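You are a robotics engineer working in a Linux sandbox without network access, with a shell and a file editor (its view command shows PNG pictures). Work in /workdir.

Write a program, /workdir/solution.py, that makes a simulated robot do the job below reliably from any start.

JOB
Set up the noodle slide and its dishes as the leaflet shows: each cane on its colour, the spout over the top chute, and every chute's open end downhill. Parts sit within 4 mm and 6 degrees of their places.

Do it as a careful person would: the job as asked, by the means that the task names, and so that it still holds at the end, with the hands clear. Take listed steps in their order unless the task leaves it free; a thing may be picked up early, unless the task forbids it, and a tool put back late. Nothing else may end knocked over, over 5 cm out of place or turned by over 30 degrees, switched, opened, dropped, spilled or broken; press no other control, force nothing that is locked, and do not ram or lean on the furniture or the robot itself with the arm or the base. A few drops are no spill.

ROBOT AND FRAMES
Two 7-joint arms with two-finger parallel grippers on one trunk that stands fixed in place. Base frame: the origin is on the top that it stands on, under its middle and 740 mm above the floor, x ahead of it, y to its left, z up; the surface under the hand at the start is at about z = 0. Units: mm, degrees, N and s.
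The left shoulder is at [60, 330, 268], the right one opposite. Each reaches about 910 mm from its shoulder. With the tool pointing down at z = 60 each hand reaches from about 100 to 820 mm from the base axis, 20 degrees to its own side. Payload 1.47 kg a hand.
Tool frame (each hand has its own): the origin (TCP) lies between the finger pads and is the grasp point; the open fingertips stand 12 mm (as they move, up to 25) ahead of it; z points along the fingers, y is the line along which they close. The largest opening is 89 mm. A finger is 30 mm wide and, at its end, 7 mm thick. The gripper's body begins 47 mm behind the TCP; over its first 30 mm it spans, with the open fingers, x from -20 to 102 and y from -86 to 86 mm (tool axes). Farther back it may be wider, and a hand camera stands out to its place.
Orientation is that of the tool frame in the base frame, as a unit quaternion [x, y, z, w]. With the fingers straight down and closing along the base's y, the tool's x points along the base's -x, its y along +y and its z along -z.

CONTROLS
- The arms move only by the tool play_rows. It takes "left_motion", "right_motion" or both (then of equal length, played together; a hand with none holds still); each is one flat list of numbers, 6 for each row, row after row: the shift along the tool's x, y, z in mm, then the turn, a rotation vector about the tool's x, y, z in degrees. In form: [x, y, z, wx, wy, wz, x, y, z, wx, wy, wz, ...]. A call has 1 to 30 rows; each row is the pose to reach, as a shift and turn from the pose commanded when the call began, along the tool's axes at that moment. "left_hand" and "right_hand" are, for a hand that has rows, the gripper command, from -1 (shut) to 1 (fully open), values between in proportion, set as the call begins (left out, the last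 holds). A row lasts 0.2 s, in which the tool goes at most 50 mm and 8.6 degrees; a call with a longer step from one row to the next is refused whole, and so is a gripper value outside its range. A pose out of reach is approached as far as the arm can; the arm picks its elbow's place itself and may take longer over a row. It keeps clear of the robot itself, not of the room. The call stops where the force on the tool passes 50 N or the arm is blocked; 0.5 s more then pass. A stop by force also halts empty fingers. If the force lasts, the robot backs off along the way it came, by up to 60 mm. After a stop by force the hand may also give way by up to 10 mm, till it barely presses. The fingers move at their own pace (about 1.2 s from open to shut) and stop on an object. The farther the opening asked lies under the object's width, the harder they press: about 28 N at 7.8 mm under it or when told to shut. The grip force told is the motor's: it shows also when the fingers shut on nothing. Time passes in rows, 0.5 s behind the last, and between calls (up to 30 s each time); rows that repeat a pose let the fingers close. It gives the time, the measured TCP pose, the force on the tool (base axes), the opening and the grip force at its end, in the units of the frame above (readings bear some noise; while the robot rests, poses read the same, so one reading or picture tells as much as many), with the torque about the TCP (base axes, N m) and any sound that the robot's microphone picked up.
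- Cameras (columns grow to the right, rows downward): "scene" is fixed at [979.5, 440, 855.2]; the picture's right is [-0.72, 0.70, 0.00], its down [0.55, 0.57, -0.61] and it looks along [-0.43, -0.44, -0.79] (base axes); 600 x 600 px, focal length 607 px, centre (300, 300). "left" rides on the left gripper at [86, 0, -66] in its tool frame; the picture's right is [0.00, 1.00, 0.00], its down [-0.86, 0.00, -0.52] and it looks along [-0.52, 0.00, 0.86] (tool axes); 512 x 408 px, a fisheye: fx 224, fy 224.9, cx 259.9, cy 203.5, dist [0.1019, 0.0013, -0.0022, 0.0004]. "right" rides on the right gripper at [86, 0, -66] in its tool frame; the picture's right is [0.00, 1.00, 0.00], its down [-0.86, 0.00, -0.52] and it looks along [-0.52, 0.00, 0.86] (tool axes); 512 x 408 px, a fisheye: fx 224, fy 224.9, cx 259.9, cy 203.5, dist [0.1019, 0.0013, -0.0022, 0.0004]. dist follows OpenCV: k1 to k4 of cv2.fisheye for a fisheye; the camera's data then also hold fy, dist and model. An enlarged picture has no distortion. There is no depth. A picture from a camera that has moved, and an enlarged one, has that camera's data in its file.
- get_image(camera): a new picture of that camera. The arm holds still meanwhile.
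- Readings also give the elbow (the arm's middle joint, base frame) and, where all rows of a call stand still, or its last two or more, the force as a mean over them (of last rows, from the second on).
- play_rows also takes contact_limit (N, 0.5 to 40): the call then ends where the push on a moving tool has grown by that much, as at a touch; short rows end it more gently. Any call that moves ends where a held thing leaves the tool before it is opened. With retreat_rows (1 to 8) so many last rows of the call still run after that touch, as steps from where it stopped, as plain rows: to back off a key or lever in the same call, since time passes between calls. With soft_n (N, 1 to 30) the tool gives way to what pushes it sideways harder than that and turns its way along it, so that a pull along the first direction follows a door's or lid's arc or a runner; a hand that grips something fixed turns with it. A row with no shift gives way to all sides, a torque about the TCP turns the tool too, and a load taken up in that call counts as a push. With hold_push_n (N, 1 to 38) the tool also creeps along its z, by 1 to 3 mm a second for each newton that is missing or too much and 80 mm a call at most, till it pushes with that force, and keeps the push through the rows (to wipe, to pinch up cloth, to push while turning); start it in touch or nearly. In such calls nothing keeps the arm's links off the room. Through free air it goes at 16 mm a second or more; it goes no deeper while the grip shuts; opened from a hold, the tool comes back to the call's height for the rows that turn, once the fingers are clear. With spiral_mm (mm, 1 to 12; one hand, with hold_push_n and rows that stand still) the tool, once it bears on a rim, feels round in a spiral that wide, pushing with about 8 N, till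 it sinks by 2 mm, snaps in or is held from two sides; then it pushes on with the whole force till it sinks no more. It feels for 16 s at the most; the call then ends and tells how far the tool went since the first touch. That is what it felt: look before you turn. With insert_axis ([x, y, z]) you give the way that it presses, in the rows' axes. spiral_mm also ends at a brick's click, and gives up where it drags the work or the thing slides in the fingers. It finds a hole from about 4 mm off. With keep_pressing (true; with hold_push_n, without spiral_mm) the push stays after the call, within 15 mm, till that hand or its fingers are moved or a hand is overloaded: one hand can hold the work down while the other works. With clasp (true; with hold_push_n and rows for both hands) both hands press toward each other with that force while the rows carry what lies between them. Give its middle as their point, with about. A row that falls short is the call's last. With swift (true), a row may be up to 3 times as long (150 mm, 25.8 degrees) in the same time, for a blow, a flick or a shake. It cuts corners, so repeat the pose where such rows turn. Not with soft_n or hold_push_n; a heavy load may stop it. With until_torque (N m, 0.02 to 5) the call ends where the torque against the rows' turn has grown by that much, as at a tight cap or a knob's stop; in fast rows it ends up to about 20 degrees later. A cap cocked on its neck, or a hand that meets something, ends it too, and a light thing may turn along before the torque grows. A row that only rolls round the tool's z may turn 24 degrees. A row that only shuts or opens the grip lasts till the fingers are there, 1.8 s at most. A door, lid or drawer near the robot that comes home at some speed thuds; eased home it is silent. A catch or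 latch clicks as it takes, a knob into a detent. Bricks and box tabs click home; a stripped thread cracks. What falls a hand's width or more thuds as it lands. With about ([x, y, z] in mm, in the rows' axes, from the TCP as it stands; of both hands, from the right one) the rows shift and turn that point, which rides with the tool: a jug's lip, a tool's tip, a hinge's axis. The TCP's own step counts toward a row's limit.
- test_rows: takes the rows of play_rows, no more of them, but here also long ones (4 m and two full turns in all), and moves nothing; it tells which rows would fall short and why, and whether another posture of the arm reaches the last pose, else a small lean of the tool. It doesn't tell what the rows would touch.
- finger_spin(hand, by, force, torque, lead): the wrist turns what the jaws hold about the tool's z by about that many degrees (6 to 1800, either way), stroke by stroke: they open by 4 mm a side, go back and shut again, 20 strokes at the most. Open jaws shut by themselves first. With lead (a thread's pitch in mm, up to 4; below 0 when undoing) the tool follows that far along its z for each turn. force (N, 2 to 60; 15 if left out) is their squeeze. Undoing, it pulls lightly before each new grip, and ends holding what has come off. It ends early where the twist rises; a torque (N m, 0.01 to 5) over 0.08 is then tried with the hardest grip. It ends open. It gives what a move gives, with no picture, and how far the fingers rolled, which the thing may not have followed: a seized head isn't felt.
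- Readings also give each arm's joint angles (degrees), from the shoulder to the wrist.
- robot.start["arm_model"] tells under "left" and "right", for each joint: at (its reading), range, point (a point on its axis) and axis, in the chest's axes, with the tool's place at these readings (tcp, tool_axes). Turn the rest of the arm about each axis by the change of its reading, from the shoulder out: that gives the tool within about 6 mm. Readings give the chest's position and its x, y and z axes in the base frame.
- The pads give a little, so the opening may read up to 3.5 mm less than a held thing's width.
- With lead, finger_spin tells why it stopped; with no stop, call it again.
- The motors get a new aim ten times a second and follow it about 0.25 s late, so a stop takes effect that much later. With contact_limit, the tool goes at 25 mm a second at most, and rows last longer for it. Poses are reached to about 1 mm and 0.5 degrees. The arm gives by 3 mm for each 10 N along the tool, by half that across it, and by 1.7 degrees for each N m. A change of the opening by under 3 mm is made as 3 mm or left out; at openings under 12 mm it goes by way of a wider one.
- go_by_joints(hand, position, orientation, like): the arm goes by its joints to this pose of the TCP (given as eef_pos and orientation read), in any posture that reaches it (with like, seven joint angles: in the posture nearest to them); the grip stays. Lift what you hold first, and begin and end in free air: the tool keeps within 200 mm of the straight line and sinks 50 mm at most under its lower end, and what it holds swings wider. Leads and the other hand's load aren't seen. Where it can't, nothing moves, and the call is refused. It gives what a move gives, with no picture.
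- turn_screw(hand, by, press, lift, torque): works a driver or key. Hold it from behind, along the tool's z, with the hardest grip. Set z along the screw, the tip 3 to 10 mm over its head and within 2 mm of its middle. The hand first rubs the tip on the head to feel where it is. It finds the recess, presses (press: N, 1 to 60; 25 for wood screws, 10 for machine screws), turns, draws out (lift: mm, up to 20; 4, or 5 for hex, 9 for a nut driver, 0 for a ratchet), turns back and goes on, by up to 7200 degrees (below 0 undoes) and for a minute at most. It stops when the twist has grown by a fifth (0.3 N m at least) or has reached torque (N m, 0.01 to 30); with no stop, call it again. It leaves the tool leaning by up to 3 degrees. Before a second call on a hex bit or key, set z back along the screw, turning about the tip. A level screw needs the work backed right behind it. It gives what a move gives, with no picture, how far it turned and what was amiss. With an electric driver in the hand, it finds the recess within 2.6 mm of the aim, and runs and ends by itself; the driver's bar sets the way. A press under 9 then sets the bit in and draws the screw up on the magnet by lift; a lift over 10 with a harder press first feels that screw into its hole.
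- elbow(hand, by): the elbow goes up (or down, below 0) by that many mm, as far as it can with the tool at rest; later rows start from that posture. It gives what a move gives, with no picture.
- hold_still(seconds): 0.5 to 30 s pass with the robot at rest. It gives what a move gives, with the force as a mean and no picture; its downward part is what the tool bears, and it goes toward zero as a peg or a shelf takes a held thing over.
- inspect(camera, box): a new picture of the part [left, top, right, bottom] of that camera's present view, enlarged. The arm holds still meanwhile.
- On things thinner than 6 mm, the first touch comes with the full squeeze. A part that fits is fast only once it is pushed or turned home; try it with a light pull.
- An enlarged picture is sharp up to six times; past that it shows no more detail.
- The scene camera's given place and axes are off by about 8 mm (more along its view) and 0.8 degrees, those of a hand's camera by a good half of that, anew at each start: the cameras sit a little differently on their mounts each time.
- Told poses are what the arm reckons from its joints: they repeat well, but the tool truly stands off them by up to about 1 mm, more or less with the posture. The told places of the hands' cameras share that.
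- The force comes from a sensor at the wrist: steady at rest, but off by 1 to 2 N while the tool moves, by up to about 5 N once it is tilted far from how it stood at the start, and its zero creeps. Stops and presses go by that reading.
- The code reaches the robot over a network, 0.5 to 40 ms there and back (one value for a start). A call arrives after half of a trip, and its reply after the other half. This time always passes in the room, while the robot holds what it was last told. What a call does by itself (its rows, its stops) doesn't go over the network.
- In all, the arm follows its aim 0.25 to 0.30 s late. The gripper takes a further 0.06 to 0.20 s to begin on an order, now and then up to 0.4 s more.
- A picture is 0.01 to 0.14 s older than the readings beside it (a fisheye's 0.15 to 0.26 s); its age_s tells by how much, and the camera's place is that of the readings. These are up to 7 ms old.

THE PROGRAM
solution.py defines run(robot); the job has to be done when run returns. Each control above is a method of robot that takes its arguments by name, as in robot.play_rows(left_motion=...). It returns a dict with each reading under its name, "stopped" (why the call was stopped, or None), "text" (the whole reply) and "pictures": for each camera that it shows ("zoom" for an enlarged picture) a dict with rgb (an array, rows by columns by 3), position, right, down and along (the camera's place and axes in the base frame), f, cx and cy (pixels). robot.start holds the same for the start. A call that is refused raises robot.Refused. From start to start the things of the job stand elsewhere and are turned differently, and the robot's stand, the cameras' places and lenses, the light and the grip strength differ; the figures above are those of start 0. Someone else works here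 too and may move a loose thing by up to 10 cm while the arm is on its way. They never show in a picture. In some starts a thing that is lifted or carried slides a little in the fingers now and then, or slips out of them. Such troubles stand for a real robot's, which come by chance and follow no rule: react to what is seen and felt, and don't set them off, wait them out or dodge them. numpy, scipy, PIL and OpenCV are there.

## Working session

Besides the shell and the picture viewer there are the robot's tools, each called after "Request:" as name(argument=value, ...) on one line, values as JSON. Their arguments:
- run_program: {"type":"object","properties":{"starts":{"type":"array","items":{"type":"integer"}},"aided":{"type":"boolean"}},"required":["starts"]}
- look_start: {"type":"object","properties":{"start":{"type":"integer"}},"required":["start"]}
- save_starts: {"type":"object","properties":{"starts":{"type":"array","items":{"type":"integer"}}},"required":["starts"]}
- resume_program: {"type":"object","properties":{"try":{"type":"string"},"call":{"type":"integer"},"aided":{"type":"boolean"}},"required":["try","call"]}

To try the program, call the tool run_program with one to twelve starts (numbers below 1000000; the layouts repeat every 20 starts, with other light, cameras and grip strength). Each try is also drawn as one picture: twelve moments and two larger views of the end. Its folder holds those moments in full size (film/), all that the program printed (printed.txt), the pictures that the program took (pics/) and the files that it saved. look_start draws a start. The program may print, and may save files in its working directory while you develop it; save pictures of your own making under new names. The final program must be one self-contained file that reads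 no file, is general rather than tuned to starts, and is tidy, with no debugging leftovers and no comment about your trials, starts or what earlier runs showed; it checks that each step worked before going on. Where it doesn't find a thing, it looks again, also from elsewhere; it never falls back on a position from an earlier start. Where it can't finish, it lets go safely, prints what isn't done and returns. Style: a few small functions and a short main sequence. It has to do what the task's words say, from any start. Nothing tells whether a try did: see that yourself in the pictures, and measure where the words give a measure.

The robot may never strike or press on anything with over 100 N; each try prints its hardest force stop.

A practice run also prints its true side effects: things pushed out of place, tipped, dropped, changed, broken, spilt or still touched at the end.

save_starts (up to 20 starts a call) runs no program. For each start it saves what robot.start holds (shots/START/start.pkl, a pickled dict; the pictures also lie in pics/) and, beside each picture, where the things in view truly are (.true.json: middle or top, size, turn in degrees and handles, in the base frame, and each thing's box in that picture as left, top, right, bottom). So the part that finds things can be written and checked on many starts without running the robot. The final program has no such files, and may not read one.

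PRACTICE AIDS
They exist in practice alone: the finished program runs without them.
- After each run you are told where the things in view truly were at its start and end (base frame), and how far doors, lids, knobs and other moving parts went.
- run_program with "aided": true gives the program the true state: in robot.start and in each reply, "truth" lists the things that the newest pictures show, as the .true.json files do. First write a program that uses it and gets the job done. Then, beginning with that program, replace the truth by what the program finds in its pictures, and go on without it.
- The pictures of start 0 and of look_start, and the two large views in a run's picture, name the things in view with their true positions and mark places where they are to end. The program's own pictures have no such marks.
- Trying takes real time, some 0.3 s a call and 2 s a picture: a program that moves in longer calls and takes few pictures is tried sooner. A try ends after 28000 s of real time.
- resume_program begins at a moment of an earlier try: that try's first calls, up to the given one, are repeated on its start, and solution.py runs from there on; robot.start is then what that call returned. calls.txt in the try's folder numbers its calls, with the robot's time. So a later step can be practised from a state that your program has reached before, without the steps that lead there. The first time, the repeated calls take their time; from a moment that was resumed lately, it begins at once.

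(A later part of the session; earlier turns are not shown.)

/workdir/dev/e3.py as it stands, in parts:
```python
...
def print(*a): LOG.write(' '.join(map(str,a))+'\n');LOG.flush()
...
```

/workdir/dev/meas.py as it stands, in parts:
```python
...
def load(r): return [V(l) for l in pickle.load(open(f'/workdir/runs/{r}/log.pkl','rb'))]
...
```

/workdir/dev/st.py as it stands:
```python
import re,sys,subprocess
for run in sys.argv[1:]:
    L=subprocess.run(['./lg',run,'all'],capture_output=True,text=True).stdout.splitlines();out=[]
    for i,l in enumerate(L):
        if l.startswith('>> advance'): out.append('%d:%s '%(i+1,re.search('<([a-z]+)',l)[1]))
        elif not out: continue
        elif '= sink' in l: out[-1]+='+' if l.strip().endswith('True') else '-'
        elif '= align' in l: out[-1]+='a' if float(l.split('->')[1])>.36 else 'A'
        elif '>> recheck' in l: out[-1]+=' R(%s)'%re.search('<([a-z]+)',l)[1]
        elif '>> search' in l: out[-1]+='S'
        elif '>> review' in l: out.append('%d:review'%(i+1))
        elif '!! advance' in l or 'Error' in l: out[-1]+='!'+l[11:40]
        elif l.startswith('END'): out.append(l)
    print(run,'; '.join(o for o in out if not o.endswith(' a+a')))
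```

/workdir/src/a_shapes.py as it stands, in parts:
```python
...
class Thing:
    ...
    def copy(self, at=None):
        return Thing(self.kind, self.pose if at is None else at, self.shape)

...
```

Request:
run_program(starts=[40,41,42,43,44,45,46,47,48,49], aided=false)

```text
start 40: the program ran to its end; ended at 1125 s after 640 calls; force stops 0; side effects: none; picture: runs/020_start40/film.png
truly, at the start (base frame, mm): noodle slide base middle [533.0, -40.0, 18.0], turned -7.0 degrees; basin middle [640.0, -245.0, 23.0], turned 107.0 degrees; draining basket middle [602.0, -401.0, 28.0], turned -180.0 degrees; dipping cup middle [545.0, -235.0, 29.0], turned 90.0 degrees; dipping cup middle [501.0, -321.0, 29.0], turned -79.0 degrees; ginger pot middle [495.0, -389.0, 22.0], turned -31.0 degrees; pot lid middle [421.0, -398.0, 20.0], turned -10.0 degrees; yellow banded cane middle [379.0, 249.0, 25.0], turned -75.0 degrees; yellow banded cane middle [483.0, 188.0, 31.0], turned -50.0 degrees; bamboo chute middle [675.0, 275.0, 36.0], turned 90.0 degrees; blue banded cane middle [435.0, 129.0, 48.0], turned -161.0 degrees; blue banded cane middle [475.0, 295.0, 54.0], turned 90.0 degrees; bamboo chute middle [607.0, 275.0, 36.0], turned 90.0 degrees; red banded cane middle [430.0, 335.0, 76.0], turned 90.0 degrees; red banded cane middle [475.0, 375.0, 76.0], turned 90.0 degrees; bamboo chute middle [539.0, 275.0, 36.0], turned 90.0 degrees
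truly, at the end (base frame, mm): noodle slide base middle [533.0, -40.0, 18.0], turned -7.0 degrees; basin middle [450.0, -92.0, 33.0], turned -157.0 degrees; draining basket middle [450.0, -92.0, 42.0], turned -71.0 degrees; dipping cup middle [508.0, -16.0, 39.0], turned 107.0 degrees; dipping cup middle [575.0, -44.0, 39.0], turned -103.0 degrees; ginger pot middle [439.0, -2.0, 32.0], turned -111.0 degrees; pot lid middle [439.0, -2.0, 55.0], turned 116.0 degrees; yellow banded cane middle [602.0, -126.0, 41.0], turned -31.0 degrees; yellow banded cane middle [523.0, -116.0, 41.0], turned -62.0 degrees; bamboo chute middle [562.0, -121.0, 83.0], turned 174.0 degrees; blue banded cane middle [641.0, 3.0, 64.0], turned 29.0 degrees; blue banded cane middle [632.0, -77.0, 64.0], turned -172.0 degrees; bamboo chute middle [636.0, -37.0, 128.0], turned -97.0 degrees; red banded cane middle [592.0, 33.0, 86.0], turned -19.0 degrees; red banded cane middle [512.0, 43.0, 86.0], turned -162.0 degrees; bamboo chute middle [552.0, 38.0, 173.0], turned -7.0 degrees
pot: the fingers did not get hold of it
The noodle slide is set up.

start 41: the simulator could not run this start; take another

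start 42: the program ran to its end; ended at 1099 s after 625 calls; force stops 0; side effects: none; picture: runs/020_start42/film.png
truly, at the start (base frame, mm): noodle slide base middle [538.0, -10.0, 18.0], turned 86.0 degrees; basin middle [644.0, -247.0, 23.0], turned 91.0 degrees; draining basket middle [645.0, -367.0, 28.0], turned 91.0 degrees; dipping cup middle [539.0, -228.0, 29.0], turned 91.0 degrees; dipping cup middle [517.0, -307.0, 29.0], turned 130.0 degrees; ginger pot middle [476.0, -409.0, 22.0], turned 64.0 degrees; pot lid middle [413.0, -385.0, 20.0], turned 0.0 degrees; yellow banded cane middle [424.0, 235.0, 31.0], turned 118.0 degrees; yellow banded cane middle [493.0, 236.0, 31.0], turned -178.0 degrees; bamboo chute middle [675.0, 275.0, 36.0], turned 90.0 degrees; blue banded cane middle [332.0, 281.0, 48.0], turned 40.0 degrees; blue banded cane middle [475.0, 295.0, 54.0], turned 90.0 degrees; bamboo chute middle [607.0, 275.0, 36.0], turned 90.0 degrees; red banded cane middle [430.0, 335.0, 76.0], turned 90.0 degrees; red banded cane middle [475.0, 375.0, 76.0], turned 90.0 degrees; bamboo chute middle [539.0, 275.0, 36.0], turned 90.0 degrees
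truly, at the end (base frame, mm): noodle slide base middle [538.0, -10.0, 18.0], turned 86.0 degrees; basin middle [593.0, -91.0, 33.0], turned 56.0 degrees; draining basket middle [593.0, -91.0, 42.0], turned 72.0 degrees; dipping cup middle [517.0, -36.0, 39.0], turned -93.0 degrees; dipping cup middle [542.0, 32.0, 39.0], turned -148.0 degrees; ginger pot middle [505.0, -105.0, 32.0], turned -13.0 degrees; pot lid middle [505.0, -105.0, 55.0], turned -108.0 degrees; yellow banded cane middle [621.0, 62.0, 41.0], turned -80.0 degrees; yellow banded cane middle [615.0, -17.0, 41.0], turned 53.0 degrees; bamboo chute middle [618.0, 23.0, 83.0], turned -94.0 degrees; blue banded cane middle [570.0, 90.0, 64.0], turned 145.0 degrees; blue banded cane middle [491.0, 96.0, 64.0], turned -35.0 degrees; bamboo chute middle [530.0, 93.0, 128.0], turned -4.0 degrees; red banded cane middle [457.0, -34.0, 86.0], turned -22.0 degrees; red banded cane middle [462.0, 45.0, 86.0], turned 21.0 degrees; bamboo chute middle [460.0, 5.0, 173.0], turned 86.0 degrees
The noodle slide is set up.

start 43: the program ran to its end; ended at 1211 s after 692 calls; force stops 0; side effects: none; picture: runs/020_start43/film.png
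truly, at the start (base frame, mm): noodle slide base middle [570.0, -16.0, 18.0], turned 97.0 degrees; basin middle [650.0, -255.0, 23.0], turned 90.0 degrees; draining basket middle [647.0, -392.0, 28.0], turned 43.0 degrees; dipping cup middle [521.0, -247.0, 29.0], turned 107.0 degrees; dipping cup middle [545.0, -315.0, 29.0], turned 90.0 degrees; ginger pot middle [519.0, -383.0, 22.0], turned -126.0 degrees; pot lid middle [450.0, -395.0, 20.0], turned 90.0 degrees; yellow banded cane middle [428.0, 237.0, 31.0], turned 175.0 degrees; yellow banded cane middle [475.0, 215.0, 31.0], turned 90.0 degrees; bamboo chute middle [675.0, 275.0, 36.0], turned 90.0 degrees; blue banded cane middle [318.0, 286.0, 48.0], turned -88.0 degrees; blue banded cane middle [475.0, 295.0, 54.0], turned 90.0 degrees; bamboo chute middle [607.0, 275.0, 36.0], turned 90.0 degrees; red banded cane middle [430.0, 335.0, 76.0], turned 90.0 degrees; red banded cane middle [475.0, 375.0, 76.0], turned 90.0 degrees; bamboo chute middle [539.0, 275.0, 36.0], turned 90.0 degrees
truly, at the end (base frame, mm): noodle slide base middle [571.0, -16.0, 18.0], turned 97.0 degrees; basin middle [640.0, -85.0, 33.0], turned 163.0 degrees; draining basket middle [639.0, -85.0, 42.0], turned 51.0 degrees; dipping cup middle [565.0, 26.0, 39.0], turned 19.0 degrees; dipping cup middle [555.0, -46.0, 39.0], turned -73.0 degrees; ginger pot middle [556.0, -116.0, 32.0], turned -23.0 degrees; pot lid middle [556.0, -116.0, 55.0], turned -84.0 degrees; yellow banded cane middle [647.0, -8.0, 41.0], turned -174.0 degrees; yellow banded cane middle [638.0, 71.0, 41.0], turned 128.0 degrees; bamboo chute middle [643.0, 32.0, 83.0], turned -83.0 degrees; blue banded cane middle [584.0, 89.0, 64.0], turned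 56.0 degrees; blue banded cane middle [504.0, 79.0, 64.0], turned 5.0 degrees; bamboo chute middle [490.0, -15.0, 173.0], turned 97.0 degrees; red banded cane middle [485.0, 25.0, 86.0], turned 82.0 degrees; red banded cane middle [495.0, -55.0, 86.0], turned -42.0 degrees; bamboo chute middle [544.0, 84.0, 128.0], turned 7.0 degrees
The noodle slide is set up.

start 44: the program ran to its end; ended at 1275 s after 731 calls; force stops 0; side effects: none; picture: runs/020_start44/film.png
truly, at the start (base frame, mm): noodle slide base middle [592.0, -64.0, 18.0], turned 95.0 degrees; basin middle [650.0, -305.0, 23.0], turned 90.0 degrees; draining basket middle [650.0, -425.0, 28.0], turned 90.0 degrees; dipping cup middle [545.0, -285.0, 29.0], turned 90.0 degrees; dipping cup middle [561.0, -358.0, 29.0], turned 89.0 degrees; ginger pot middle [561.0, -425.0, 22.0], turned 171.0 degrees; pot lid middle [450.0, -445.0, 20.0], turned 90.0 degrees; yellow banded cane middle [302.0, 267.0, 25.0], turned 65.0 degrees; yellow banded cane middle [487.0, 130.0, 31.0], turned -116.0 degrees; bamboo chute middle [675.0, 225.0, 36.0], turned 90.0 degrees; blue banded cane middle [350.0, 183.0, 48.0], turned -34.0 degrees; blue banded cane middle [475.0, 245.0, 54.0], turned 90.0 degrees; bamboo chute middle [607.0, 225.0, 36.0], turned 90.0 degrees; red banded cane middle [430.0, 285.0, 76.0], turned 90.0 degrees; red banded cane middle [475.0, 325.0, 76.0], turned 90.0 degrees; bamboo chute middle [539.0, 225.0, 36.0], turned 90.0 degrees
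truly, at the end (base frame, mm): noodle slide base middle [592.0, -64.0, 18.0], turned 95.0 degrees; basin middle [660.0, -136.0, 33.0], turned 105.0 degrees; draining basket middle [660.0, -137.0, 42.0], turned 145.0 degrees; dipping cup middle [588.0, -22.0, 39.0], turned -102.0 degrees; dipping cup middle [575.0, -94.0, 39.0], turned 131.0 degrees; ginger pot middle [574.0, -165.0, 32.0], turned -46.0 degrees; pot lid middle [574.0, -165.0, 55.0], turned -38.0 degrees; yellow banded cane middle [669.0, -59.0, 41.0], turned 167.0 degrees; yellow banded cane middle [662.0, 20.0, 41.0], turned 150.0 degrees; bamboo chute middle [511.0, -61.0, 173.0], turned 95.0 degrees; blue banded cane middle [608.0, 40.0, 64.0], turned 122.0 degrees; blue banded cane middle [528.0, 33.0, 64.0], turned -25.0 degrees; bamboo chute middle [665.0, -19.0, 83.0], turned -85.0 degrees; red banded cane middle [507.0, -21.0, 86.0], turned 129.0 degrees; red banded cane middle [515.0, -101.0, 86.0], turned -45.0 degrees; bamboo chute middle [568.0, 36.0, 128.0], turned 5.0 degrees
pot: the fingers did not get hold of it
pot: it slipped out of the fingers
spout: it slipped out of the fingers
The noodle slide is set up.

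start 45: the simulator could not run this start; take another

start 46: the program ran to its end; ended at 1249 s after 702 calls; force stops 0; side effects: none; picture: runs/020_start46/film.png
truly, at the start (base frame, mm): noodle slide base middle [558.0, -15.0, 18.0], turned 90.0 degrees; basin middle [650.0, -255.0, 23.0], turned 90.0 degrees; draining basket middle [650.0, -375.0, 28.0], turned 90.0 degrees; dipping cup middle [543.0, -350.0, 29.0], turned 22.0 degrees; dipping cup middle [483.0, -281.0, 29.0], turned 95.0 degrees; ginger pot middle [552.0, -417.0, 22.0], turned 57.0 degrees; pot lid middle [450.0, -395.0, 20.0], turned 90.0 degrees; yellow banded cane middle [429.0, 282.0, 31.0], turned 22.0 degrees; yellow banded cane middle [491.0, 235.0, 31.0], turned -22.0 degrees; bamboo chute middle [675.0, 275.0, 36.0], turned 90.0 degrees; blue banded cane middle [358.0, 249.0, 48.0], turned -115.0 degrees; blue banded cane middle [475.0, 295.0, 54.0], turned 90.0 degrees; bamboo chute middle [607.0, 275.0, 36.0], turned 90.0 degrees; red banded cane middle [430.0, 335.0, 76.0], turned 90.0 degrees; red banded cane middle [475.0, 375.0, 76.0], turned 90.0 degrees; bamboo chute middle [539.0, 275.0, 36.0], turned 90.0 degrees
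truly, at the end (base frame, mm): noodle slide base middle [558.0, -15.0, 18.0], turned 90.0 degrees; basin middle [619.0, -93.0, 33.0], turned -150.0 degrees; draining basket middle [619.0, -91.0, 42.0], turned -112.0 degrees; dipping cup middle [538.0, -43.0, 39.0], turned -116.0 degrees; dipping cup middle [558.0, 27.0, 39.0], turned -127.0 degrees; ginger pot middle [531.0, -112.0, 32.0], turned -170.0 degrees; pot lid middle [531.0, -112.0, 55.0], turned 44.0 degrees; yellow banded cane middle [635.0, 63.0, 41.0], turned -122.0 degrees; yellow banded cane middle [635.0, -17.0, 41.0], turned 55.0 degrees; bamboo chute middle [635.0, 23.0, 83.0], turned -90.0 degrees; blue banded cane middle [583.0, 87.0, 64.0], turned 125.0 degrees; blue banded cane middle [503.0, 87.0, 64.0], turned 93.0 degrees; bamboo chute middle [543.0, 87.0, 128.0], turned 0.0 degrees; red banded cane middle [478.0, 35.0, 86.0], turned 60.0 degrees; red banded cane middle [478.0, -45.0, 86.0], turned 56.0 degrees; bamboo chute middle [478.0, -5.0, 173.0], turned 90.0 degrees
The noodle slide is set up.

start 47: the program ran to its end; ended at 1455 s after 799 calls; force stops 0; side effects: none; picture: runs/020_start47/film.png
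truly, at the start (base frame, mm): noodle slide base middle [577.0, -67.0, 18.0], turned 96.0 degrees; basin middle [651.0, -314.0, 23.0], turned 87.0 degrees; draining basket middle [669.0, -457.0, 28.0], turned -65.0 degrees; dipping cup middle [525.0, -297.0, 29.0], turned -49.0 degrees; dipping cup middle [543.0, -368.0, 29.0], turned 87.0 degrees; ginger pot middle [552.0, -449.0, 22.0], turned 61.0 degrees; pot lid middle [423.0, -434.0, 20.0], turned -114.0 degrees; yellow banded cane middle [420.0, 157.0, 31.0], turned -128.0 degrees; yellow banded cane middle [384.0, 335.0, 25.0], turned 23.0 degrees; bamboo chute middle [675.0, 225.0, 36.0], turned 90.0 degrees; blue banded cane middle [322.0, 236.0, 48.0], turned 123.0 degrees; blue banded cane middle [475.0, 245.0, 54.0], turned 90.0 degrees; bamboo chute middle [607.0, 225.0, 36.0], turned 90.0 degrees; red banded cane middle [430.0, 285.0, 76.0], turned 90.0 degrees; red banded cane middle [475.0, 325.0, 76.0], turned 90.0 degrees; bamboo chute middle [539.0, 225.0, 36.0], turned 90.0 degrees
truly, at the end (base frame, mm): noodle slide base middle [577.0, -68.0, 18.0], turned 96.0 degrees; basin middle [647.0, -137.0, 33.0], turned -59.0 degrees; draining basket middle [647.0, -137.0, 42.0], turned 147.0 degrees; dipping cup middle [573.0, -26.0, 39.0], turned 75.0 degrees; dipping cup middle [560.0, -98.0, 40.0], turned -39.0 degrees; ginger pot middle [562.0, -168.0, 32.0], turned -156.0 degrees; pot lid middle [562.0, -168.0, 55.0], turned -64.0 degrees; yellow banded cane middle [646.0, 18.0, 41.0], turned 163.0 degrees; yellow banded cane middle [654.0, -62.0, 41.0], turned 3.0 degrees; bamboo chute middle [650.0, -22.0, 83.0], turned -84.0 degrees; blue banded cane middle [591.0, 36.0, 64.0],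 turned 46.0 degrees; blue banded cane middle [512.0, 28.0, 64.0], turned 170.0 degrees; bamboo chute middle [552.0, 32.0, 128.0], turned 6.0 degrees; red banded cane middle [492.0, -27.0, 86.0], turned -62.0 degrees; red banded cane middle [501.0, -106.0, 86.0], turned 42.0 degrees; bamboo chute middle [497.0, -67.0, 173.0], turned 96.0 degrees
blue cane: it can't be lined up with its seat
blue cane: it slipped out of the fingers
chute: it slipped out of the fingers
The noodle slide is set up.

start 48: the program ran to its end; ended at 1175 s after 651 calls; force stops 0; side effects: none; picture: runs/020_start48/film.png
truly, at the start (base frame, mm): noodle slide base middle [549.0, -22.0, 18.0], turned -83.0 degrees; basin middle [658.0, -266.0, 23.0], turned 87.0 degrees; draining basket middle [652.0, -385.0, 28.0], turned 87.0 degrees; dipping cup middle [568.0, -231.0, 29.0], turned 154.0 degrees; dipping cup middle [550.0, -320.0, 29.0], turned 87.0 degrees; ginger pot middle [531.0, -422.0, 22.0], turned 144.0 degrees; pot lid middle [451.0, -396.0, 20.0], turned 87.0 degrees; yellow banded cane middle [436.0, 197.0, 31.0], turned 88.0 degrees; yellow banded cane middle [475.0, 215.0, 31.0], turned 90.0 degrees; bamboo chute middle [675.0, 275.0, 36.0], turned 90.0 degrees; blue banded cane middle [277.0, 297.0, 48.0], turned 47.0 degrees; blue banded cane middle [475.0, 295.0, 54.0], turned 90.0 degrees; bamboo chute middle [607.0, 275.0, 36.0], turned 90.0 degrees; red banded cane middle [430.0, 335.0, 76.0], turned 90.0 degrees; red banded cane middle [475.0, 375.0, 76.0], turned 90.0 degrees; bamboo chute middle [539.0, 275.0, 36.0], turned 90.0 degrees
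truly, at the end (base frame, mm): noodle slide base middle [549.0, -22.0, 18.0], turned -83.0 degrees; basin middle [480.0, 47.0, 33.0], turned 167.0 degrees; draining basket middle [479.0, 47.0, 42.0], turned -86.0 degrees; dipping cup middle [555.0, -64.0, 39.0], turned 124.0 degrees; dipping cup middle [566.0, 8.0, 39.0], turned -51.0 degrees; ginger pot middle [563.0, 79.0, 32.0], turned -105.0 degrees; pot lid middle [563.0, 79.0, 55.0], turned 174.0 degrees; yellow banded cane middle [472.0, -30.0, 41.0], turned 91.0 degrees; yellow banded cane middle [482.0, -109.0, 41.0], turned -63.0 degrees; bamboo chute middle [478.0, -70.0, 83.0], turned 97.0 degrees; blue banded cane middle [537.0, -126.0, 64.0], turned 14.0 degrees; blue banded cane middle [616.0, -116.0, 64.0], turned -55.0 degrees; bamboo chute middle [630.0, -22.0, 173.0], turned -83.0 degrees; red banded cane middle [634.0, -61.0, 86.0], turned 70.0 degrees; red banded cane middle [625.0, 18.0, 86.0], turned -14.0 degrees; bamboo chute middle [577.0, -121.0, 128.0], turned -173.0 degrees
white cane: it was not where it had been seen
The noodle slide is set up.

start 49: the program ran to its end; ended at 1034 s after 605 calls; force stops 0; side effects: none; picture: runs/020_start49/film.png
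truly, at the start (base frame, mm): noodle slide base middle [566.0, -59.0, 18.0], turned 92.0 degrees; basin middle [656.0, -300.0, 23.0], turned -14.0 degrees; draining basket middle [646.0, -443.0, 28.0], turned -106.0 degrees; dipping cup middle [524.0, -306.0, 29.0], turned -86.0 degrees; dipping cup middle [533.0, -371.0, 29.0], turned 85.0 degrees; ginger pot middle [552.0, -446.0, 22.0], turned -50.0 degrees; pot lid middle [431.0, -442.0, 20.0], turned 85.0 degrees; yellow banded cane middle [331.0, 236.0, 25.0], turned -138.0 degrees; yellow banded cane middle [488.0, 136.0, 31.0], turned -175.0 degrees; bamboo chute middle [670.0, 238.0, 36.0], turned 93.0 degrees; blue banded cane middle [407.0, 240.0, 54.0], turned 141.0 degrees; blue banded cane middle [479.0, 230.0, 54.0], turned 119.0 degrees; bamboo chute middle [602.0, 235.0, 36.0], turned 93.0 degrees; red banded cane middle [423.0, 287.0, 76.0], turned 93.0 degrees; red banded cane middle [466.0, 329.0, 76.0], turned 93.0 degrees; bamboo chute middle [534.0, 232.0, 36.0], turned 93.0 degrees
truly, at the end (base frame, mm): noodle slide base middle [566.0, -59.0, 18.0], turned 92.0 degrees; basin middle [630.0, -134.0, 33.0], turned -159.0 degrees; draining basket middle [630.0, -134.0, 42.0], turned -164.0 degrees; dipping cup middle [548.0, -87.0, 39.0], turned 101.0 degrees; dipping cup middle [565.0, -17.0, 39.0], turned 75.0 degrees; ginger pot middle [543.0, -157.0, 32.0], turned -79.0 degrees; pot lid middle [543.0, -157.0, 55.0], turned 84.0 degrees; yellow banded cane middle [643.0, -59.0, 41.0], turned -90.0 degrees; yellow banded cane middle [641.0, 22.0, 41.0], turned -154.0 degrees; bamboo chute middle [642.0, -18.0, 83.0], turned -88.0 degrees; blue banded cane middle [588.0, 44.0,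 64.0], turned 78.0 degrees; blue banded cane middle [508.0, 41.0, 64.0], turned 179.0 degrees; bamboo chute middle [486.0, -51.0, 173.0], turned 92.0 degrees; red banded cane middle [485.0, -11.0, 86.0], turned 101.0 degrees; red banded cane middle [487.0, -91.0, 86.0], turned -43.0 degrees; bamboo chute middle [548.0, 42.0, 128.0], turned 2.0 degrees
The noodle slide is set up.
```

```bash
cd /workdir && cat > dev/fin.py <<'E'
import sys,pickle,numpy as np,cv2,glob
ims=[]
for d in sorted(glob.glob(f'runs/{sys.argv[1]}_*')):
    try: D=pickle.load(open(d+'/log.pkl','rb'))
    except Exception as e: print(d,e);continue
    im=cv2.resize(D['final'],(560,560),interpolation=cv2.INTER_AREA).copy();cv2.putText(im,d[5:],(5,20),0,.7,(255,0,0),2);ims.append(im)
while len(ims)%4: ims.append(0*ims[0])
cv2.imwrite('tmp/a.png',np.vstack([np.hstack(ims[i:i+4]) for i in range(0,len(ims),4)])[:,:,::-1])
E
./py dev/fin.py 020; ls runs/020_start40; ./py dev/st.py 020_start40 020_start42 020_start43 020_start44 020_start46 020_start47 020_start48 020_start49 | cut -c1-900
```

```text
runs/020_start41 [Errno 2] No such file or directory: 'runs/020_start41/log.pkl'
runs/020_start45 [Errno 2] No such file or directory: 'runs/020_start45/log.pkl'
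calls.txt
film
film.png
log.pkl
log.txt
pics
printed.txt
solution.py
020_start40 211:pot  R(pot)!the fingers did not get hold ; 301:yellow aa+a; 433:chute aa-+a; 493:red aa+a; 578:spout aa+a; 608:review; END real 2043.88
020_start42 312:yellow aa+a; 343:chute aa+a; 595:review; END real 2008.76
020_start43 150:cup a+a R(spout)S; 578:spout aa+a R(spout); 621:spout aa+a; 654:review; END real 2143.49
020_start44 212:pot  R(pot)!the fingers did not get hold S; 252:pot !it slipped out of the fingersS; 400:chute a---+a; 635:spout !it slipped out of the fingersS; 699:review; END real 2236.48
020_start46 128:basin a+a R(spout)S; 227:cup aa+a; 283:pot aa+a; 398:chute a---+a; 634:spout aa+a; 665:review; END real 2214.75
020_start47 366:blue aAAAA R(blue)!it can't be lined up with its R(chute)SS; 472:blue !it slipped out of the fingersS; 620:chute !it slipped out of the fingersS; 661:chute aa+a; 690:white aa+a; 721:spout a--+a; 757:review; END real 2719.67
020_start48 539:white  R(white)!it was not where it had been ; 624:review; END real 2064.50
020_start49 305:chute aa+a; 390:chute aa+a; 503:white aaa+a; 537:spout a+a R(spout); 573:review; END real 1882.34
```

View /workdir/tmp/a.png

```text
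The path /workdir/tmp/a.png does not exist. Please provide a valid path.
```

```bash
cd /workdir && ls -la tmp | head; cat py; ./py dev/fin.py 020; ls -la tmp/a.png
```

```text
total 13852
drwxr-xr-x  4 agent agent    4096 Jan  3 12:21 .
drwxr-xr-x 10 agent agent    4096 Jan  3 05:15 ..
-rw-r--r--  1 agent agent  252949 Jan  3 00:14 a1.png
-rw-r--r--  1 agent agent  302786 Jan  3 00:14 a10.png
-rw-r--r--  1 agent agent  536655 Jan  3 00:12 b.png
-rw-r--r--  1 agent agent    2223 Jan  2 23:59 ba.py
-rw-r--r--  1 agent agent    1912 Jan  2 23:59 ba2.py
-rw-r--r--  1 agent agent    1662 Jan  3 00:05 cal.py
-rw-r--r--  1 agent agent     379 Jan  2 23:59 cal1.pkl
#!/bin/bash
rm -f /workdir/tmp/a.png
PYTHONPATH=$PYTHONPATH:/workdir/dev OMP_NUM_THREADS=1 OPENBLAS_NUM_THREADS=1 exec python3 "$@"
runs/020_start41 [Errno 2] No such file or directory: 'runs/020_start41/log.pkl'
runs/020_start45 [Errno 2] No such file or directory: 'runs/020_start45/log.pkl'
-rw-r--r-- 1 agent agent 3890907 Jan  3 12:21 tmp/a.png
```

View /workdir/tmp/a.png

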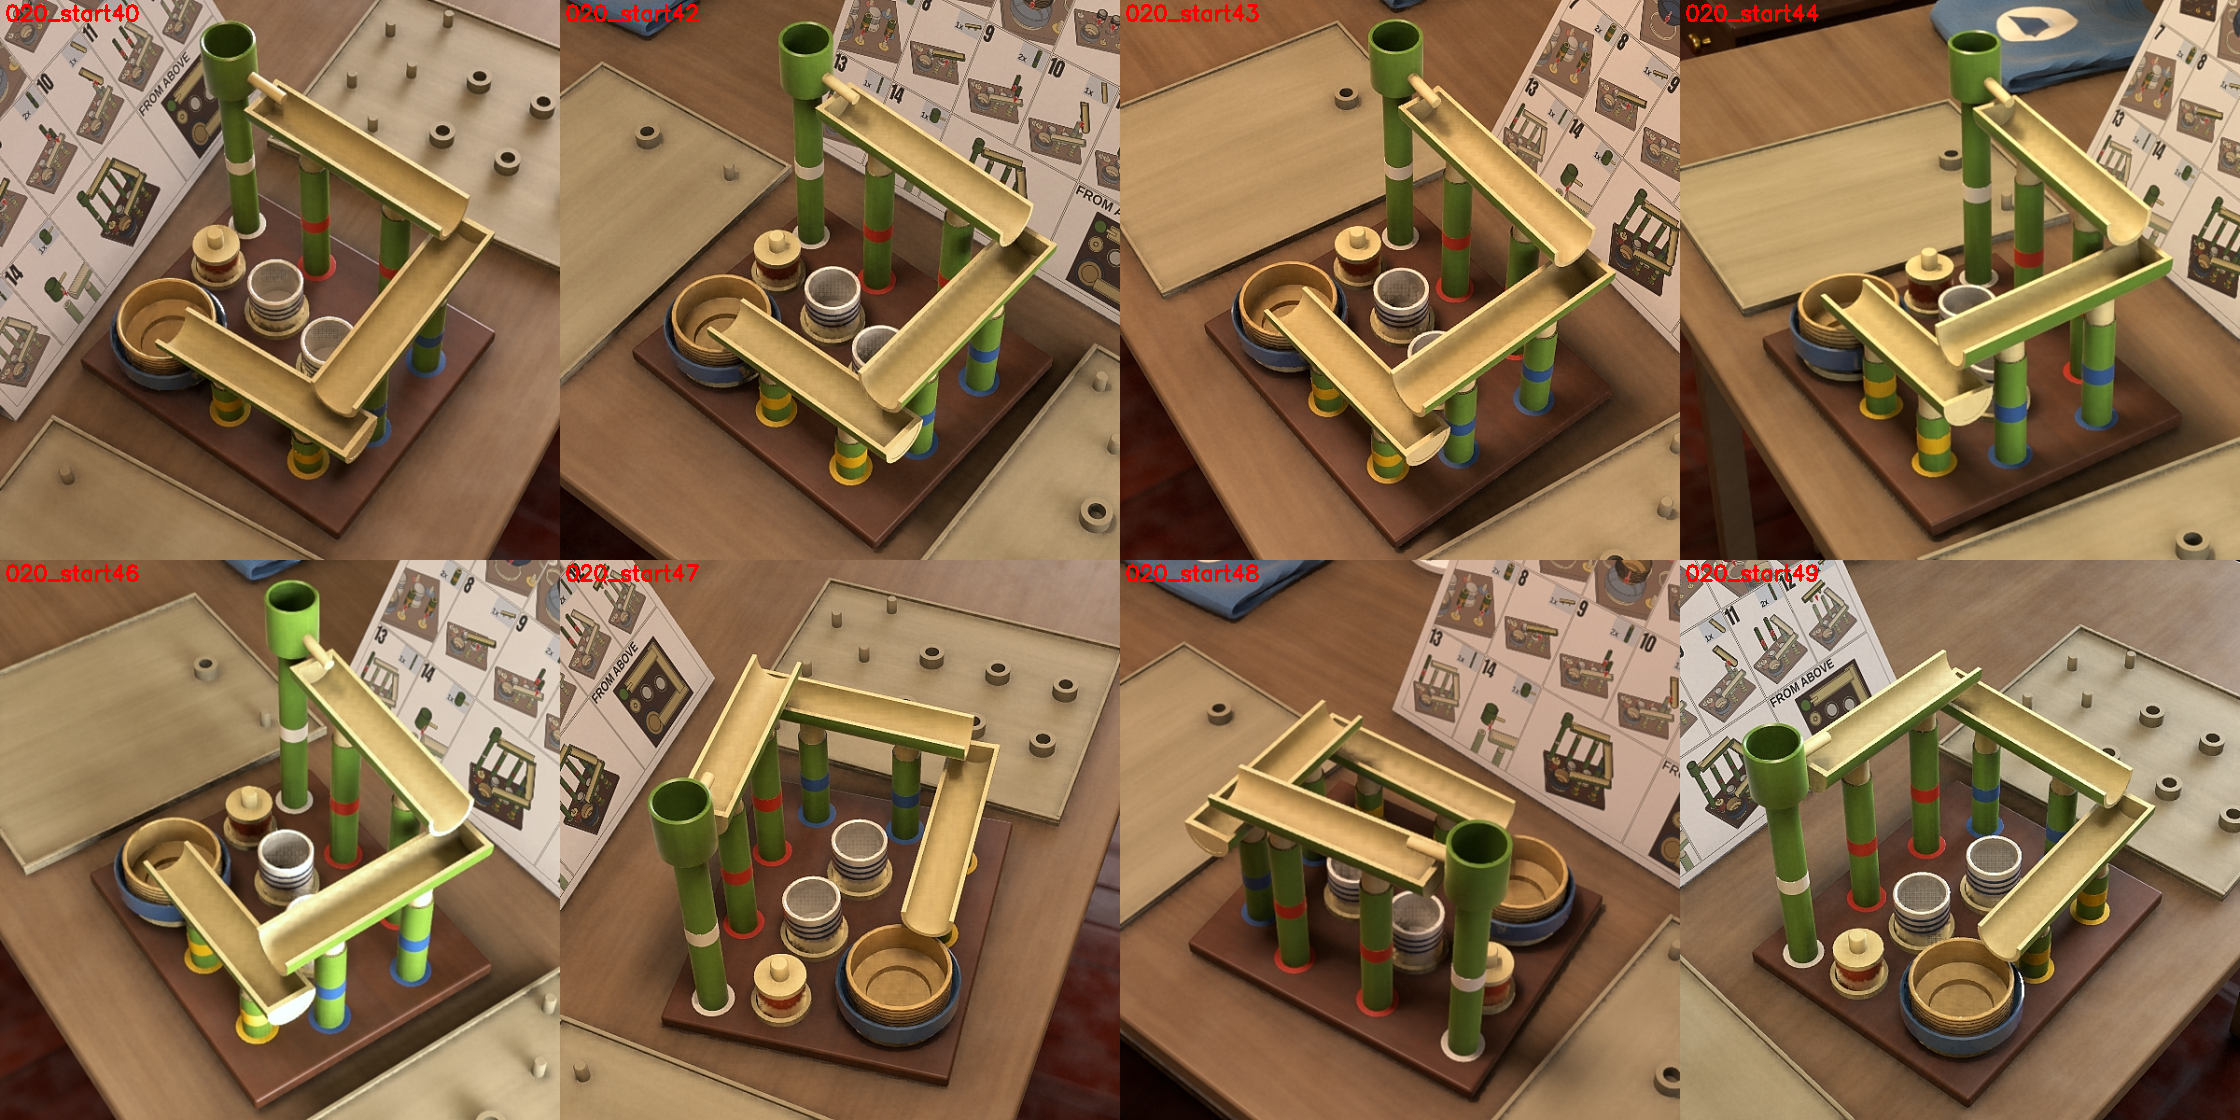

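```bash
cd /workdir && grep -n "BUILT" runs/020_start47/log.txt | cut -c1-200; ./lq 020_start47 366 440 1 | cut -c1-230 | head -80
```

```text
110:  +  <basin [ 646.5 -137.2   16.2   -0.2   -0.2  125.2] > BUILT [ 0.1 -0.9  0.2 -0.   0.2  0. ]
140:  +  <basket [ 646.3 -137.2   20.2   -0.3   -0.   119.7] > BUILT [ 0.3 -0.9  1.2  0.2  0.3 -0. ]
170:  +  <cup [559.9 -97.8  17.   -1.1  -0.4 143.5] > BUILT [ 0.1 -0.1  1.   0.7  1.  -0. ]
196:  +  <cup [572.5 -26.9  15.7   0.3  -0.2  31.5] > BUILT [-0.  -0.5 -0.3  0.1 -0.3  0. ]
225:  +  <pot [ 560.6 -169.1   15.8   -0.1    0.2   55. ] > BUILT [-0.3 -0.6 -0.2  0.1  0.2 -0. ]
251:  +  <lid [ 561.3 -168.6   40.3   -0.5    0.1  -41.3] > BUILT [ 0.5  0.3 -0.7 -0.4 -0.3 -0. ]
277:  +  <yellow cane [ 645.    18.3   15.9    0.     0.2 -171.4] > BUILT [-0.3 -0.1 -0.1 -0.1 -0.2 -0. ]
304:  +  <yellow cane [ 653.5  -61.5   16.4   -0.    -0.5 -107.2] > BUILT [ 0.1 -0.   0.4  0.5  0.1 -0. ]
333:  +  <chute [650.9 -22.5  53.1  -2.1   0.  -84.1] > BUILT [ 0.5  1.8 -0.9 -0.2 -2.1 -0.2]
359:  +  <blue cane [510.6  27.3  15.9  -0.1   0.2  -4.8] > BUILT [-0.2 -0.2 -0.1 -0.2  0.1  0. ]
523:  +  <blue cane [590.2  36.3  16.2  -0.1   0.1 163.7] > BUILT [ 0.1 -0.1  0.2  0.2 -0.1  0. ]
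553:  +  <chute [551.3  31.6  98.9  -0.3   0.8   6.6] > BUILT [ 0.7 -0.1 -0.1 -0.2  0.9  0.3]
583:  +  <red cane [ 500.3 -106.8   15.6   -0.     0.3 -133.8] > BUILT [ 0.3 -0.2 -0.4 -0.2 -0.2 -0. ]
614:  +  <red cane [491.5 -26.8  15.9  -0.1   0.2 132.4] > BUILT [ 0.2 -0.1 -0.1  0.2 -0.1  0. ]
684:  +  <chute [496.8 -66.2 144.   -0.6  -0.5  96.4] > BUILT [ 0.5 -0.8 -0.  -0.5  0.6  0.1]
713:  +  <white cane [ 508.6 -184.3   17.1    0.     0.3 -179.9] > BUILT [ 0.5  0.2  1.1 -0.  -0.3 -0. ]
750:  +  <spout [ 508.7 -183.4  183.4    0.    -0.3   97.1] > BUILT [ 0.6  0.1 -0.6 -0.3  0.   0.8]
>> advance s150 call 375 <blue cane 
 PLAN left <blue cane [322.1 235.2 0.3 -0.2 0.1 -86.9] > w 24/46 seatc 0 src [321.8 235.4 81.8 0.2 -0.1 58.7] roll 258 dst [590.3 36.2 97.6 0 -0 -162.9] roll 46
 380 668.30 l 6 [321.7 235.7 129.5 0.2 -0.1 58.5] F [0.4 -0.1 0.1] w 46.5 
 = pin_down s153-154 <blue cane [321.5 235.9 -0.5 0.2 0.2 -86.4] > v125,v126 3 -> 0.85
 383 669.90 l 2 [321.7 236.3 129.8 -0.2 -0.3 58.6] F [0.6 0.1 -0.1] w 46.5 
 384 672.70 l 11 cl [322.3 236.2 81 -0.2 -0.3 58.6] F [0.5 0.1 0.2] w 46.5 
 = pin_down s155-156 <blue cane [322.4 236.4 -0.3 -0.2 -0.3 -88] > v127 3 -> 0.85
 386 674.30 l 1 left_hand [322.3 236.2 81.2 -0.2 -0.3 58.6] F [0.5 0 0.3] w 22.0 
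 387 676.10 l 6 [322.2 236 105.9 -0.2 -0.4 58.6] F [0.5 0.1 -0.2] w 22.0 
 388 682.90 l 30 [574.1 49.4 138.3 -0.1 0.2 -149.1] F [0.3 0.2 -0.4] w 22.0 
 389 684.00 l 3 [590.9 37.1 140.4 -0 0.2 -162.8] F [0.5 0.1 -0.3] w 22.0 
 390 685.60 l 5 cl [589.8 35.5 130.2 0.1 -0.3 -162.8] F [0.2 0.2 -0.2] w 22.0 
 = align s157-158 <blue cane [608.1 41.8 60 -17.8 -7.2 52.7] > v128,v129 3 -> 0.47
 393 689.00 l 4 [596.1 39.7 124.4 -17.3 -7.8 -163.3] F [2 1.4 4.1] w 22.0 
 = align s159-160 <blue cane [598.6 38.1 53.7 -3.8 0.8 51.7] > v130,v131 6 -> 0.35
 = align s161-162 <blue cane [600 38.8 57.3 -6.9 0.4 50.8] > v132,v133 9 -> 0.36
 = align s163-164 <blue cane [601.5 39.4 51.9 -9 -1.6 51.6] > v134,v135 3 -> 0.34
 = align s165-166 <blue cane [599.2 38.8 55.1 -4.5 0.3 53.5] > v136,v137 3 -> 0.36
>> put_back s167 call 401 PLAN left <blue cane [322.1 235.2 0.3 -0.2 0.1 -86.9] > w 24/46 seatc 0 src [321.8 235.4 81.8 0.2 -0.1 58.7] roll 258 dst [590.3 36.2 97.6 0 -0 -162.9] roll 46
 402 705.50 l 30 [362.3 200 156.2 4.2 13.9 23.7] F [0.7 -0.3 -0.5] w 22.0 
 403 708.10 l 10 [321.2 227.5 103.3 8.6 17.6 58.1] F [-1.2 1.9 17.6] w 22.0 
 miss False [0.8 -2.6 6.5] [0.4 -0.1 -0.2]
 404 710.00 l 18 cl [321.5 227 93.3 8.2 17.5 58.2] F [0.6 0 0.1] w 22.0 stopped in row 7 touch
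 405 711.10 l 1 left_hand [321.4 227.6 93.6 8.4 17.6 58.2] F [0.4 0.1 0.2] w 46.5 
 406 712.90 l 6 [313.7 212.9 138.9 8.4 17.6 58.2] F [0.6 0.5 0.1] w 46.5 
>> recheck s168 call 406 <blue cane [322.7 232.5 20.7 0.2 -0.1 -87.4] >
 407 714.20 l 3 [313.9 212.7 259.8 8.6 17.4 58.2] F [0.6 0.1 -0.1] w 46.5 
 413 724.70 l 1 left_hand [304.8 374.1 324.5 -7.3 -36.2 -145.2] F [0.6 0.2 0.1] w 88.9 
 = pin_down s170-171 <blue cane [322.3 234.7 0.1 0 0.3 -88.7] > v138,v139,v140 -> 0.81
 + <blue cane [322.3 234.7 0.1 0 0.3 -88.7] > loose
!! advance it can't be lined up with its seat
 = base s173 v141 moved [-0.08, -0.02, 0.01] 0.87 0.55 0.84 0.88 0.91 0.52 0.91 0.34 0.30 0.93 0.87
>> recheck s174 call 423 <chute [539.9 225 7.6 -1.3 -0.5 90] >
 = pin_down s176-177 <chute [532.6 229.5 6.4 11.7 -2.7 87.4] > v144,v145,v146 -> 0.19
>> search s179 call 443 v147,v148,v149,v150 [596.1 39.7 0] 150
 449 801.20 r 1 right_hand [672.2 -113.4 329.7 0.4 21.8 59.1] F [-0.5 -0.8 0.5] w 88.9 
```

```bash
cd /workdir && cat src/f_*.py
```

```text
# ---------------------------------------------------------------- what is on the table

SURE, LIKELY, DOUBTFUL = 0.65, 0.52, 0.36
MIDDLE = np.array([550.0, -40.0, 0.0])
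SIDES = {"dish tray": np.array([470.0, -350.0, 0.0]), "cane tray": np.array([470.0, 270.0, 0.0])}


def attitudes(kind, fallen):
    """Turns in which a part may rest: as it is laid out, or after a fall."""
    if not fallen:
        tilts = [(0, 0), (37, 0), (90, 0)] if kind == "spout" else [(0, 0)]
    elif kind == "chute":
        tilts = itertools.product((0, 35, 70, 95, 135, 180), (-40, -20, 0, 20, 40))
    else:
        tilts = itertools.product(range(0, 91, 15) if "cane" in kind else range(0, 181, 30), [0])
    step = (1100 if fallen else 650) / SHAPES[kind].radius
    return [spin(yaw) @ pose(turn=(slope, 0, 0)) @ pitch(tilt) @ spin(90) for tilt, slope in tilts
            for yaw in spaced(0, 360, step if kind in KEYED else step / (abs(np.sin(np.radians(tilt))) + 1e-3))]


def sight(model, yaws, views, centre, half_width, depth=0):
    """The best match for a big, level thing near centre, or None; it may seem up to depth off the table."""
    spots = centre * (1, 1, 0) + grid(*[spaced(-half_width, half_width, 5)] * 2, 0)
    things = distinct(guesses(model, [spin(yaw) for yaw in yaws], views, spots), 5)
    for thing in things:
        home_in(thing, views, [], (4, 4, 0.6 * depth, 0.03 * depth, 0.03 * depth, 2))
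        fit([thing], views, {thing: (9, 9, depth, 0.05 * depth, 0.05 * depth, 2)}, [])
    rated = {thing: match(thing, views, [])[0] for thing in things}
    return max((thing for thing in things if rated[thing] > 0.42), key=rated.get, default=None)


def track(thing, views, others):
    """Follows a big, level thing that may have slid a little."""
    home_in(thing, views, others, (3, 3, 0, 0, 0, 1), (2, 1))
    fit([thing], views, {thing: (3, 3, 0, 0, 0, 1)}, others)


class Table:
    """What is known to stand on the table: the base with its filled seats, the fixed things and the loose parts."""

    def __init__(self, rig):
        self.rig, self.base, self.fixed = rig, None, {}
        self.seats = [Seat(kind, seat, depth, kind not in KEYED) for kind, seat, depth in STEPS]
        self.built, self.loose, self.hints = [], [], []

    @property
    def things(self):
        return [thing for thing in (self.base, *self.fixed.values()) if thing] + self.built + self.loose

    @property
    def empty(self):
        return [seat for seat in self.seats if seat not in self.built]

    @property
    def uppermost(self):
        """The built parts that bear no other; they vouch for those under them, which they hide."""
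        return [seat for seat in self.built if not any(map(seat.bears, self.built))]

    @property
    def missing(self):
        return Counter(seat.kind for seat in self.empty) - Counter(thing.kind for thing in self.loose)

    def add(self, thing):
        """Notes a part as built if it sits in its seat, else as loose."""
        if "cane" in thing.kind and thing.lean > 90:
            thing.pose = thing.pose @ either_way_up(thing.shape.middle[2])[1]
        seat = next((seat for seat in self.empty if seat.holds(thing)), None)
        if seat:
            self.built += [lower for lower in self.empty if lower.bears(seat)] + [seat]
        else:
            self.loose.append(thing)

    def remove(self, thing):
        self.built, self.loose = ([known for known in group if known is not thing] for group in (self.built, self.loose))

    def go(self, arm, end):
        """Takes the hand to end: an empty one high over everything, a loaded one low."""
        shapes = [hand_shape(round(arm.opening)), CAMERA_SHAPE]
        shapes += [arm.load.shape.moved(arm.load.pose)] if arm.load else []
        cloud = cloud_of(self.things) if self.base else np.empty((0, 3))
        lowest, detours = (0, (0, 60, -60, 120, -120)) if arm.load else (HEADROOM, (0,))
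        corners = route(arm, arm.pose, end, shapes, cloud, lowest, detours, least=8)
        if not corners:
            raise Setback(f"the {arm.name} hand has no clear way")
        arm.travel(corners)

    def park(self, but=None):
        for arm in self.rig.arms.values():
            if arm is not but and gap(arm.pose, arm.park) > 20:
                self.go(arm, arm.park)

    def circle(self, centre, radius, angles, lean=0.35, arm=None):
        """Views of a place by a hand's camera, from these sides."""
        arm = arm or min(self.rig.arms.values(), key=lambda a: norm(a.shoulder - centre))
        self.park(but=arm)
        views = []
        for angle, roll in zip(angles, itertools.cycle((50, 150, 240, 150))):
            self.go(arm, arm.viewpoint(centre, lean * spin(angle * arm.side)[:2, 0], roll))
            arm.grip(OPEN)
            views += self.rig.look(ball(centre, radius), arm.name)
        return views

    def look_round(self, centre, radius, angles=(180, 80, -30)):
        self.park()
        return self.rig.look(ball(centre + 30 * UP, radius + 30), "scene") + self.circle(centre, radius, angles)

    def find_base(self):
        for by_hand, centre in itertools.product((False, True), (MIDDLE, *SIDES.values())):
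            views = self.circle(centre, 260, [180]) if by_hand else self.rig.look(ball(centre, 260), "scene")
            base = sight(Thing("base"), range(0, 360, 4), views, centre, 150, 20)
            if base:
                return base
        raise Setback("the base is not to be seen")

    def calibrate(self):
        """Finds the base, and from it how each camera truly sits and how it renders colours."""
        base = self.find_base()
        yaw, centre = as_row(base.pose)[5], base.middle * (1, 1, 0)
        views = self.rig.look(ball(centre, 200), "scene")
        views += [view for arm in self.rig.arms.values() for view in self.circle(centre, 175, (180, 90, 0), arm=arm)]
        sighted = {view: sight(base, [yaw], [view], centre, 60, 20) for view in views}
        marks = grid((-100, 0, 100), (-80, 0, 80), BOARD_TOP)
        pixels = {view: view.project(apply(thing.pose, marks)) for view, thing in sighted.items() if thing}
        if len({view.camera for view in pixels}) < 3:
            raise Setback("a camera does not show the base")
        play = {camera.mount: (6, 6, 15, 0.7, 0.7, 0.7) for camera in self.rig.cameras.values()}

        def misfit(values):
            base.pose = pose(centre + (*values[:2], 0)) @ spin(yaw + values[2])
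            for mount, row in zip(play, values[3:].reshape(3, 6) * list(play.values())):
                mount.pose = pose(row[:3], row[3:])
            return np.r_[np.ravel([v.project(apply(base.pose, marks)) - seen for v, seen in pixels.items()]), values[3:]]

        misfit(least_squares(misfit, np.zeros(21)).x)
        play.update({view.offset: (0.5, 0.5, 0.5, 0.1, 0.1, 0.1) for view in views[1:]})
        fit([base], pixels, {base: (5, 5, 0, 0, 0, 2), **play}, [], (2, 2, 1.5, 1, 1))
        rings = apply(base.pose, np.vstack([(x, y, BOARD_TOP + 6) + (RING_BORE[kind] + 2) * radials(20, 4)
                                            for kind in RINGS for x, y in RINGS[kind]]))
        for view in pixels:
            view.camera.cream = np.median(tints(view.sample(view.project(rings)[None])[0]), 0)
        self.set_base(base.pose)

    def set_base(self, at):
        self.base = Thing("base", at)
        for seat, step in zip(self.seats, STEPS):
            seat.pose = at @ step.seat
        for thing in self.loose:
            self.remove(thing)
            self.add(thing)

    def find_leaflet(self):
        self.park()
        behind = self.base.middle * (0.4, 1, 1)
        views = self.rig.look(ball(behind + 100 * UP, 400), "scene")
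        views += [view for arm in self.rig.arms.values()
                  for view in self.circle(behind + (50, 150 * arm.side, 0), 260, [50], 0.6, arm)]
        leaflet = sight(Thing("leaflet"), np.arange(-30, 31, 1.5), views, behind, 220, 20)
        if not leaflet:
            raise Setback("the leaflet is not to be seen")
        return leaflet

    def survey(self):
        self.park()
        self.calibrate()
        self.fixed["leaflet"] = self.find_leaflet()
        for tray, side in SIDES.items():
            views = self.look_round(side, 260)
            self.fixed[tray] = sight(Thing(tray), np.arange(-30, 31, 1.5), views, side, 150)
            self.search(views, side, 290, fallen=False)

    def study(self, thing):
        """Looks closely at a thing from several sides, and tells whether it is there."""
        angles, lean = ((0, 90, 180, 270), 0.7) if thing.lean > 15 else ((130, 0), 0.45)
        views = self.circle(thing.middle, thing.shape.radius + 20, angles, lean)
        views += self.rig.look(ball(thing.middle, thing.shape.radius + 20), "scene")
        return pin_down(thing, views, self.things, rivals=tipped(thing)) > LIKELY

    def spots(self, centre, radius, fallen):
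        """Where round centre a part may rest; one that has fallen may lie on top of anything."""
        spots = centre * (1, 1, 0) + grid(*[spaced(-radius, radius, 7 if fallen else 5)] * 2, 3)
        if fallen:
            cloud = cloud_of([self.base, *self.built, *self.loose])
            above = np.vstack([spots + height * UP for height in range(7, 210, 7)])
            spots = np.vstack([spots, above[(KDTree(cloud).query(above, distance_upper_bound=25)[0] < 25) | (above[:, 2] < 22)]])
        return spots[spots[:, 0] > 170]

    def search(self, views, centre, radius, fallen):
        """Looks in the views for the missing parts round centre."""
        spots = self.spots(centre, radius, fallen)
        for keyed in (False, True):
            found = []
            for kind, count in self.missing.items():
                if (kind in KEYED) == keyed or (keyed and not fallen):
                    guessed = guesses(Thing(kind), attitudes(kind, fallen), views, spots, self.things)
                    if fallen:
                        guessed = [(home_in(thing, views, self.things, (5, 5, 5, *thing.shape.turns(8).clip(0, 15))), thing)
                                   for thing in distinct(guessed, 20, self.things)]
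                    found += distinct(guessed, count + 3, self.things)
            for thing in sorted(found, key=lambda thing: -pin_down(thing, views, self.things)):
                if self.missing[thing.kind] and not thing.clashes(self.things) and self.confirm(thing, views):
                    self.add(thing)

    def confirm(self, thing, views):
        score, shown = match(thing, views, self.things)
        return (score > SURE and shown > 2.5 and thing.lean < 15) or (score > 0.47 and self.study(thing))

    def complete(self):
        """Searches till no part is missing: near where one was lost, then all over the table from other sides."""
        rounds = [(hint * (1, 1, 0), 150, (180, 80, -30)) for hint in self.hints]
        near = self.hints[0] if self.hints else MIDDLE
        rounds += [(place, 220, (120, 20, -100)) for place in sorted(grid((350, 600), (-400, -40, 320), 0),
                                                                    key=lambda place: norm(place - near))]
        for centre, radius, angles in rounds:
            if self.missing:
                self.search(self.look_round(centre, radius + 30, angles), centre, radius, fallen=True)
        self.hints = []

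    def recheck(self, thing):
        """Looks whether a part is still about where it was."""
        self.remove(thing)
        seen = thing.copy()
        if self.study(seen):
            self.add(seen)
        else:
            self.hints.append(thing.middle)

    def follow_base(self, views):
        """Finds the base again, with all that is built on it; it slides easily."""
        into = inv(self.base.pose)
        whole = Thing("base", self.base.pose, Shape(
            [solid.moved(into @ thing.pose) for thing in (self.base, *self.built) for solid in thing.shape.solids], 3.5))
        track(whole, views, self.loose)
        if match(whole, views, self.loose)[0] < DOUBTFUL:
            views = self.look_round(whole.middle, 260)
            whole = sight(whole, as_row(whole.pose)[5] + np.arange(-45, 46, 3), views, whole.middle, 140)
        if not whole:
            raise Setback("the base is not to be seen")
        self.set_base(whole.pose)

    def watch(self):
        """Checks that everything is still where it was, and finds what is not."""
        self.park()
        views = self.rig.look(ball(self.base.middle + 70 * UP, 210), "scene")
        self.follow_base(views)
        for tray, side in SIDES.items():
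            if any(norm(thing.middle - side) < 320 for thing in self.loose):
                views += self.rig.look(ball(side + 30 * UP, 290), "scene")
                if self.fixed[tray]:
                    track(self.fixed[tray], views, self.things)
        for thing in self.uppermost + self.loose:
            score, shown = match(thing, views, self.things)
            if shown > 0.4 and score < DOUBTFUL:
                self.recheck(thing)
        self.complete()

    def review(self):
        """Measures the built parts once more, from several sides."""
        views = self.look_round(self.base.middle + 40 * UP, 190)
        fit([self.base, *self.built], views, {view.offset: (1.5, 1.5, 1, 0.15, 0.15, 0.15) for view in views}, self.things)
        for seat in self.uppermost:
            seen = seat.copy()
            score = pin_down(seen, views, [thing for thing in self.things if thing is not seat], rivals=tipped(seen))
            if score < LIKELY or not seat.holds(seen):
                self.recheck(seat)

    def align(self, thing, views, rivals, slack=3):
        """Fits a part and the views together, so that it is known against what it is to sit on."""
        play = {view.offset: (1.5, 1.5, 1, 0.15, 0.15, 0.15) for view in views}
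        others = [*self.things, thing]
        on_base = self.base.shape.distance(apply(inv(self.base.pose), [thing.middle * (1, 1, 0)]))[0] < 1
        anchors = [self.base, *self.built] if on_base else [self.fixed[tray] for tray in SIDES if self.fixed[tray]]
        anchors = [anchor for anchor in anchors if anchor.kind != "basket"]
        fit(anchors, views, play, others, (3, 2, 1.5))
        score = pin_down(thing, views, others, slack, known=True, rivals=rivals)
        fit([*anchors, thing], views, {thing: (2, 2, 2, 1.5, 1.5, 3), **play}, others, (1.5, 1, 0.8, 0.6))
        in_place = not on_base or sum(evidence(anchor, views, others) for anchor in anchors) > 0
        return max(score, match(thing, views, others)[0]) if in_place else 0
```

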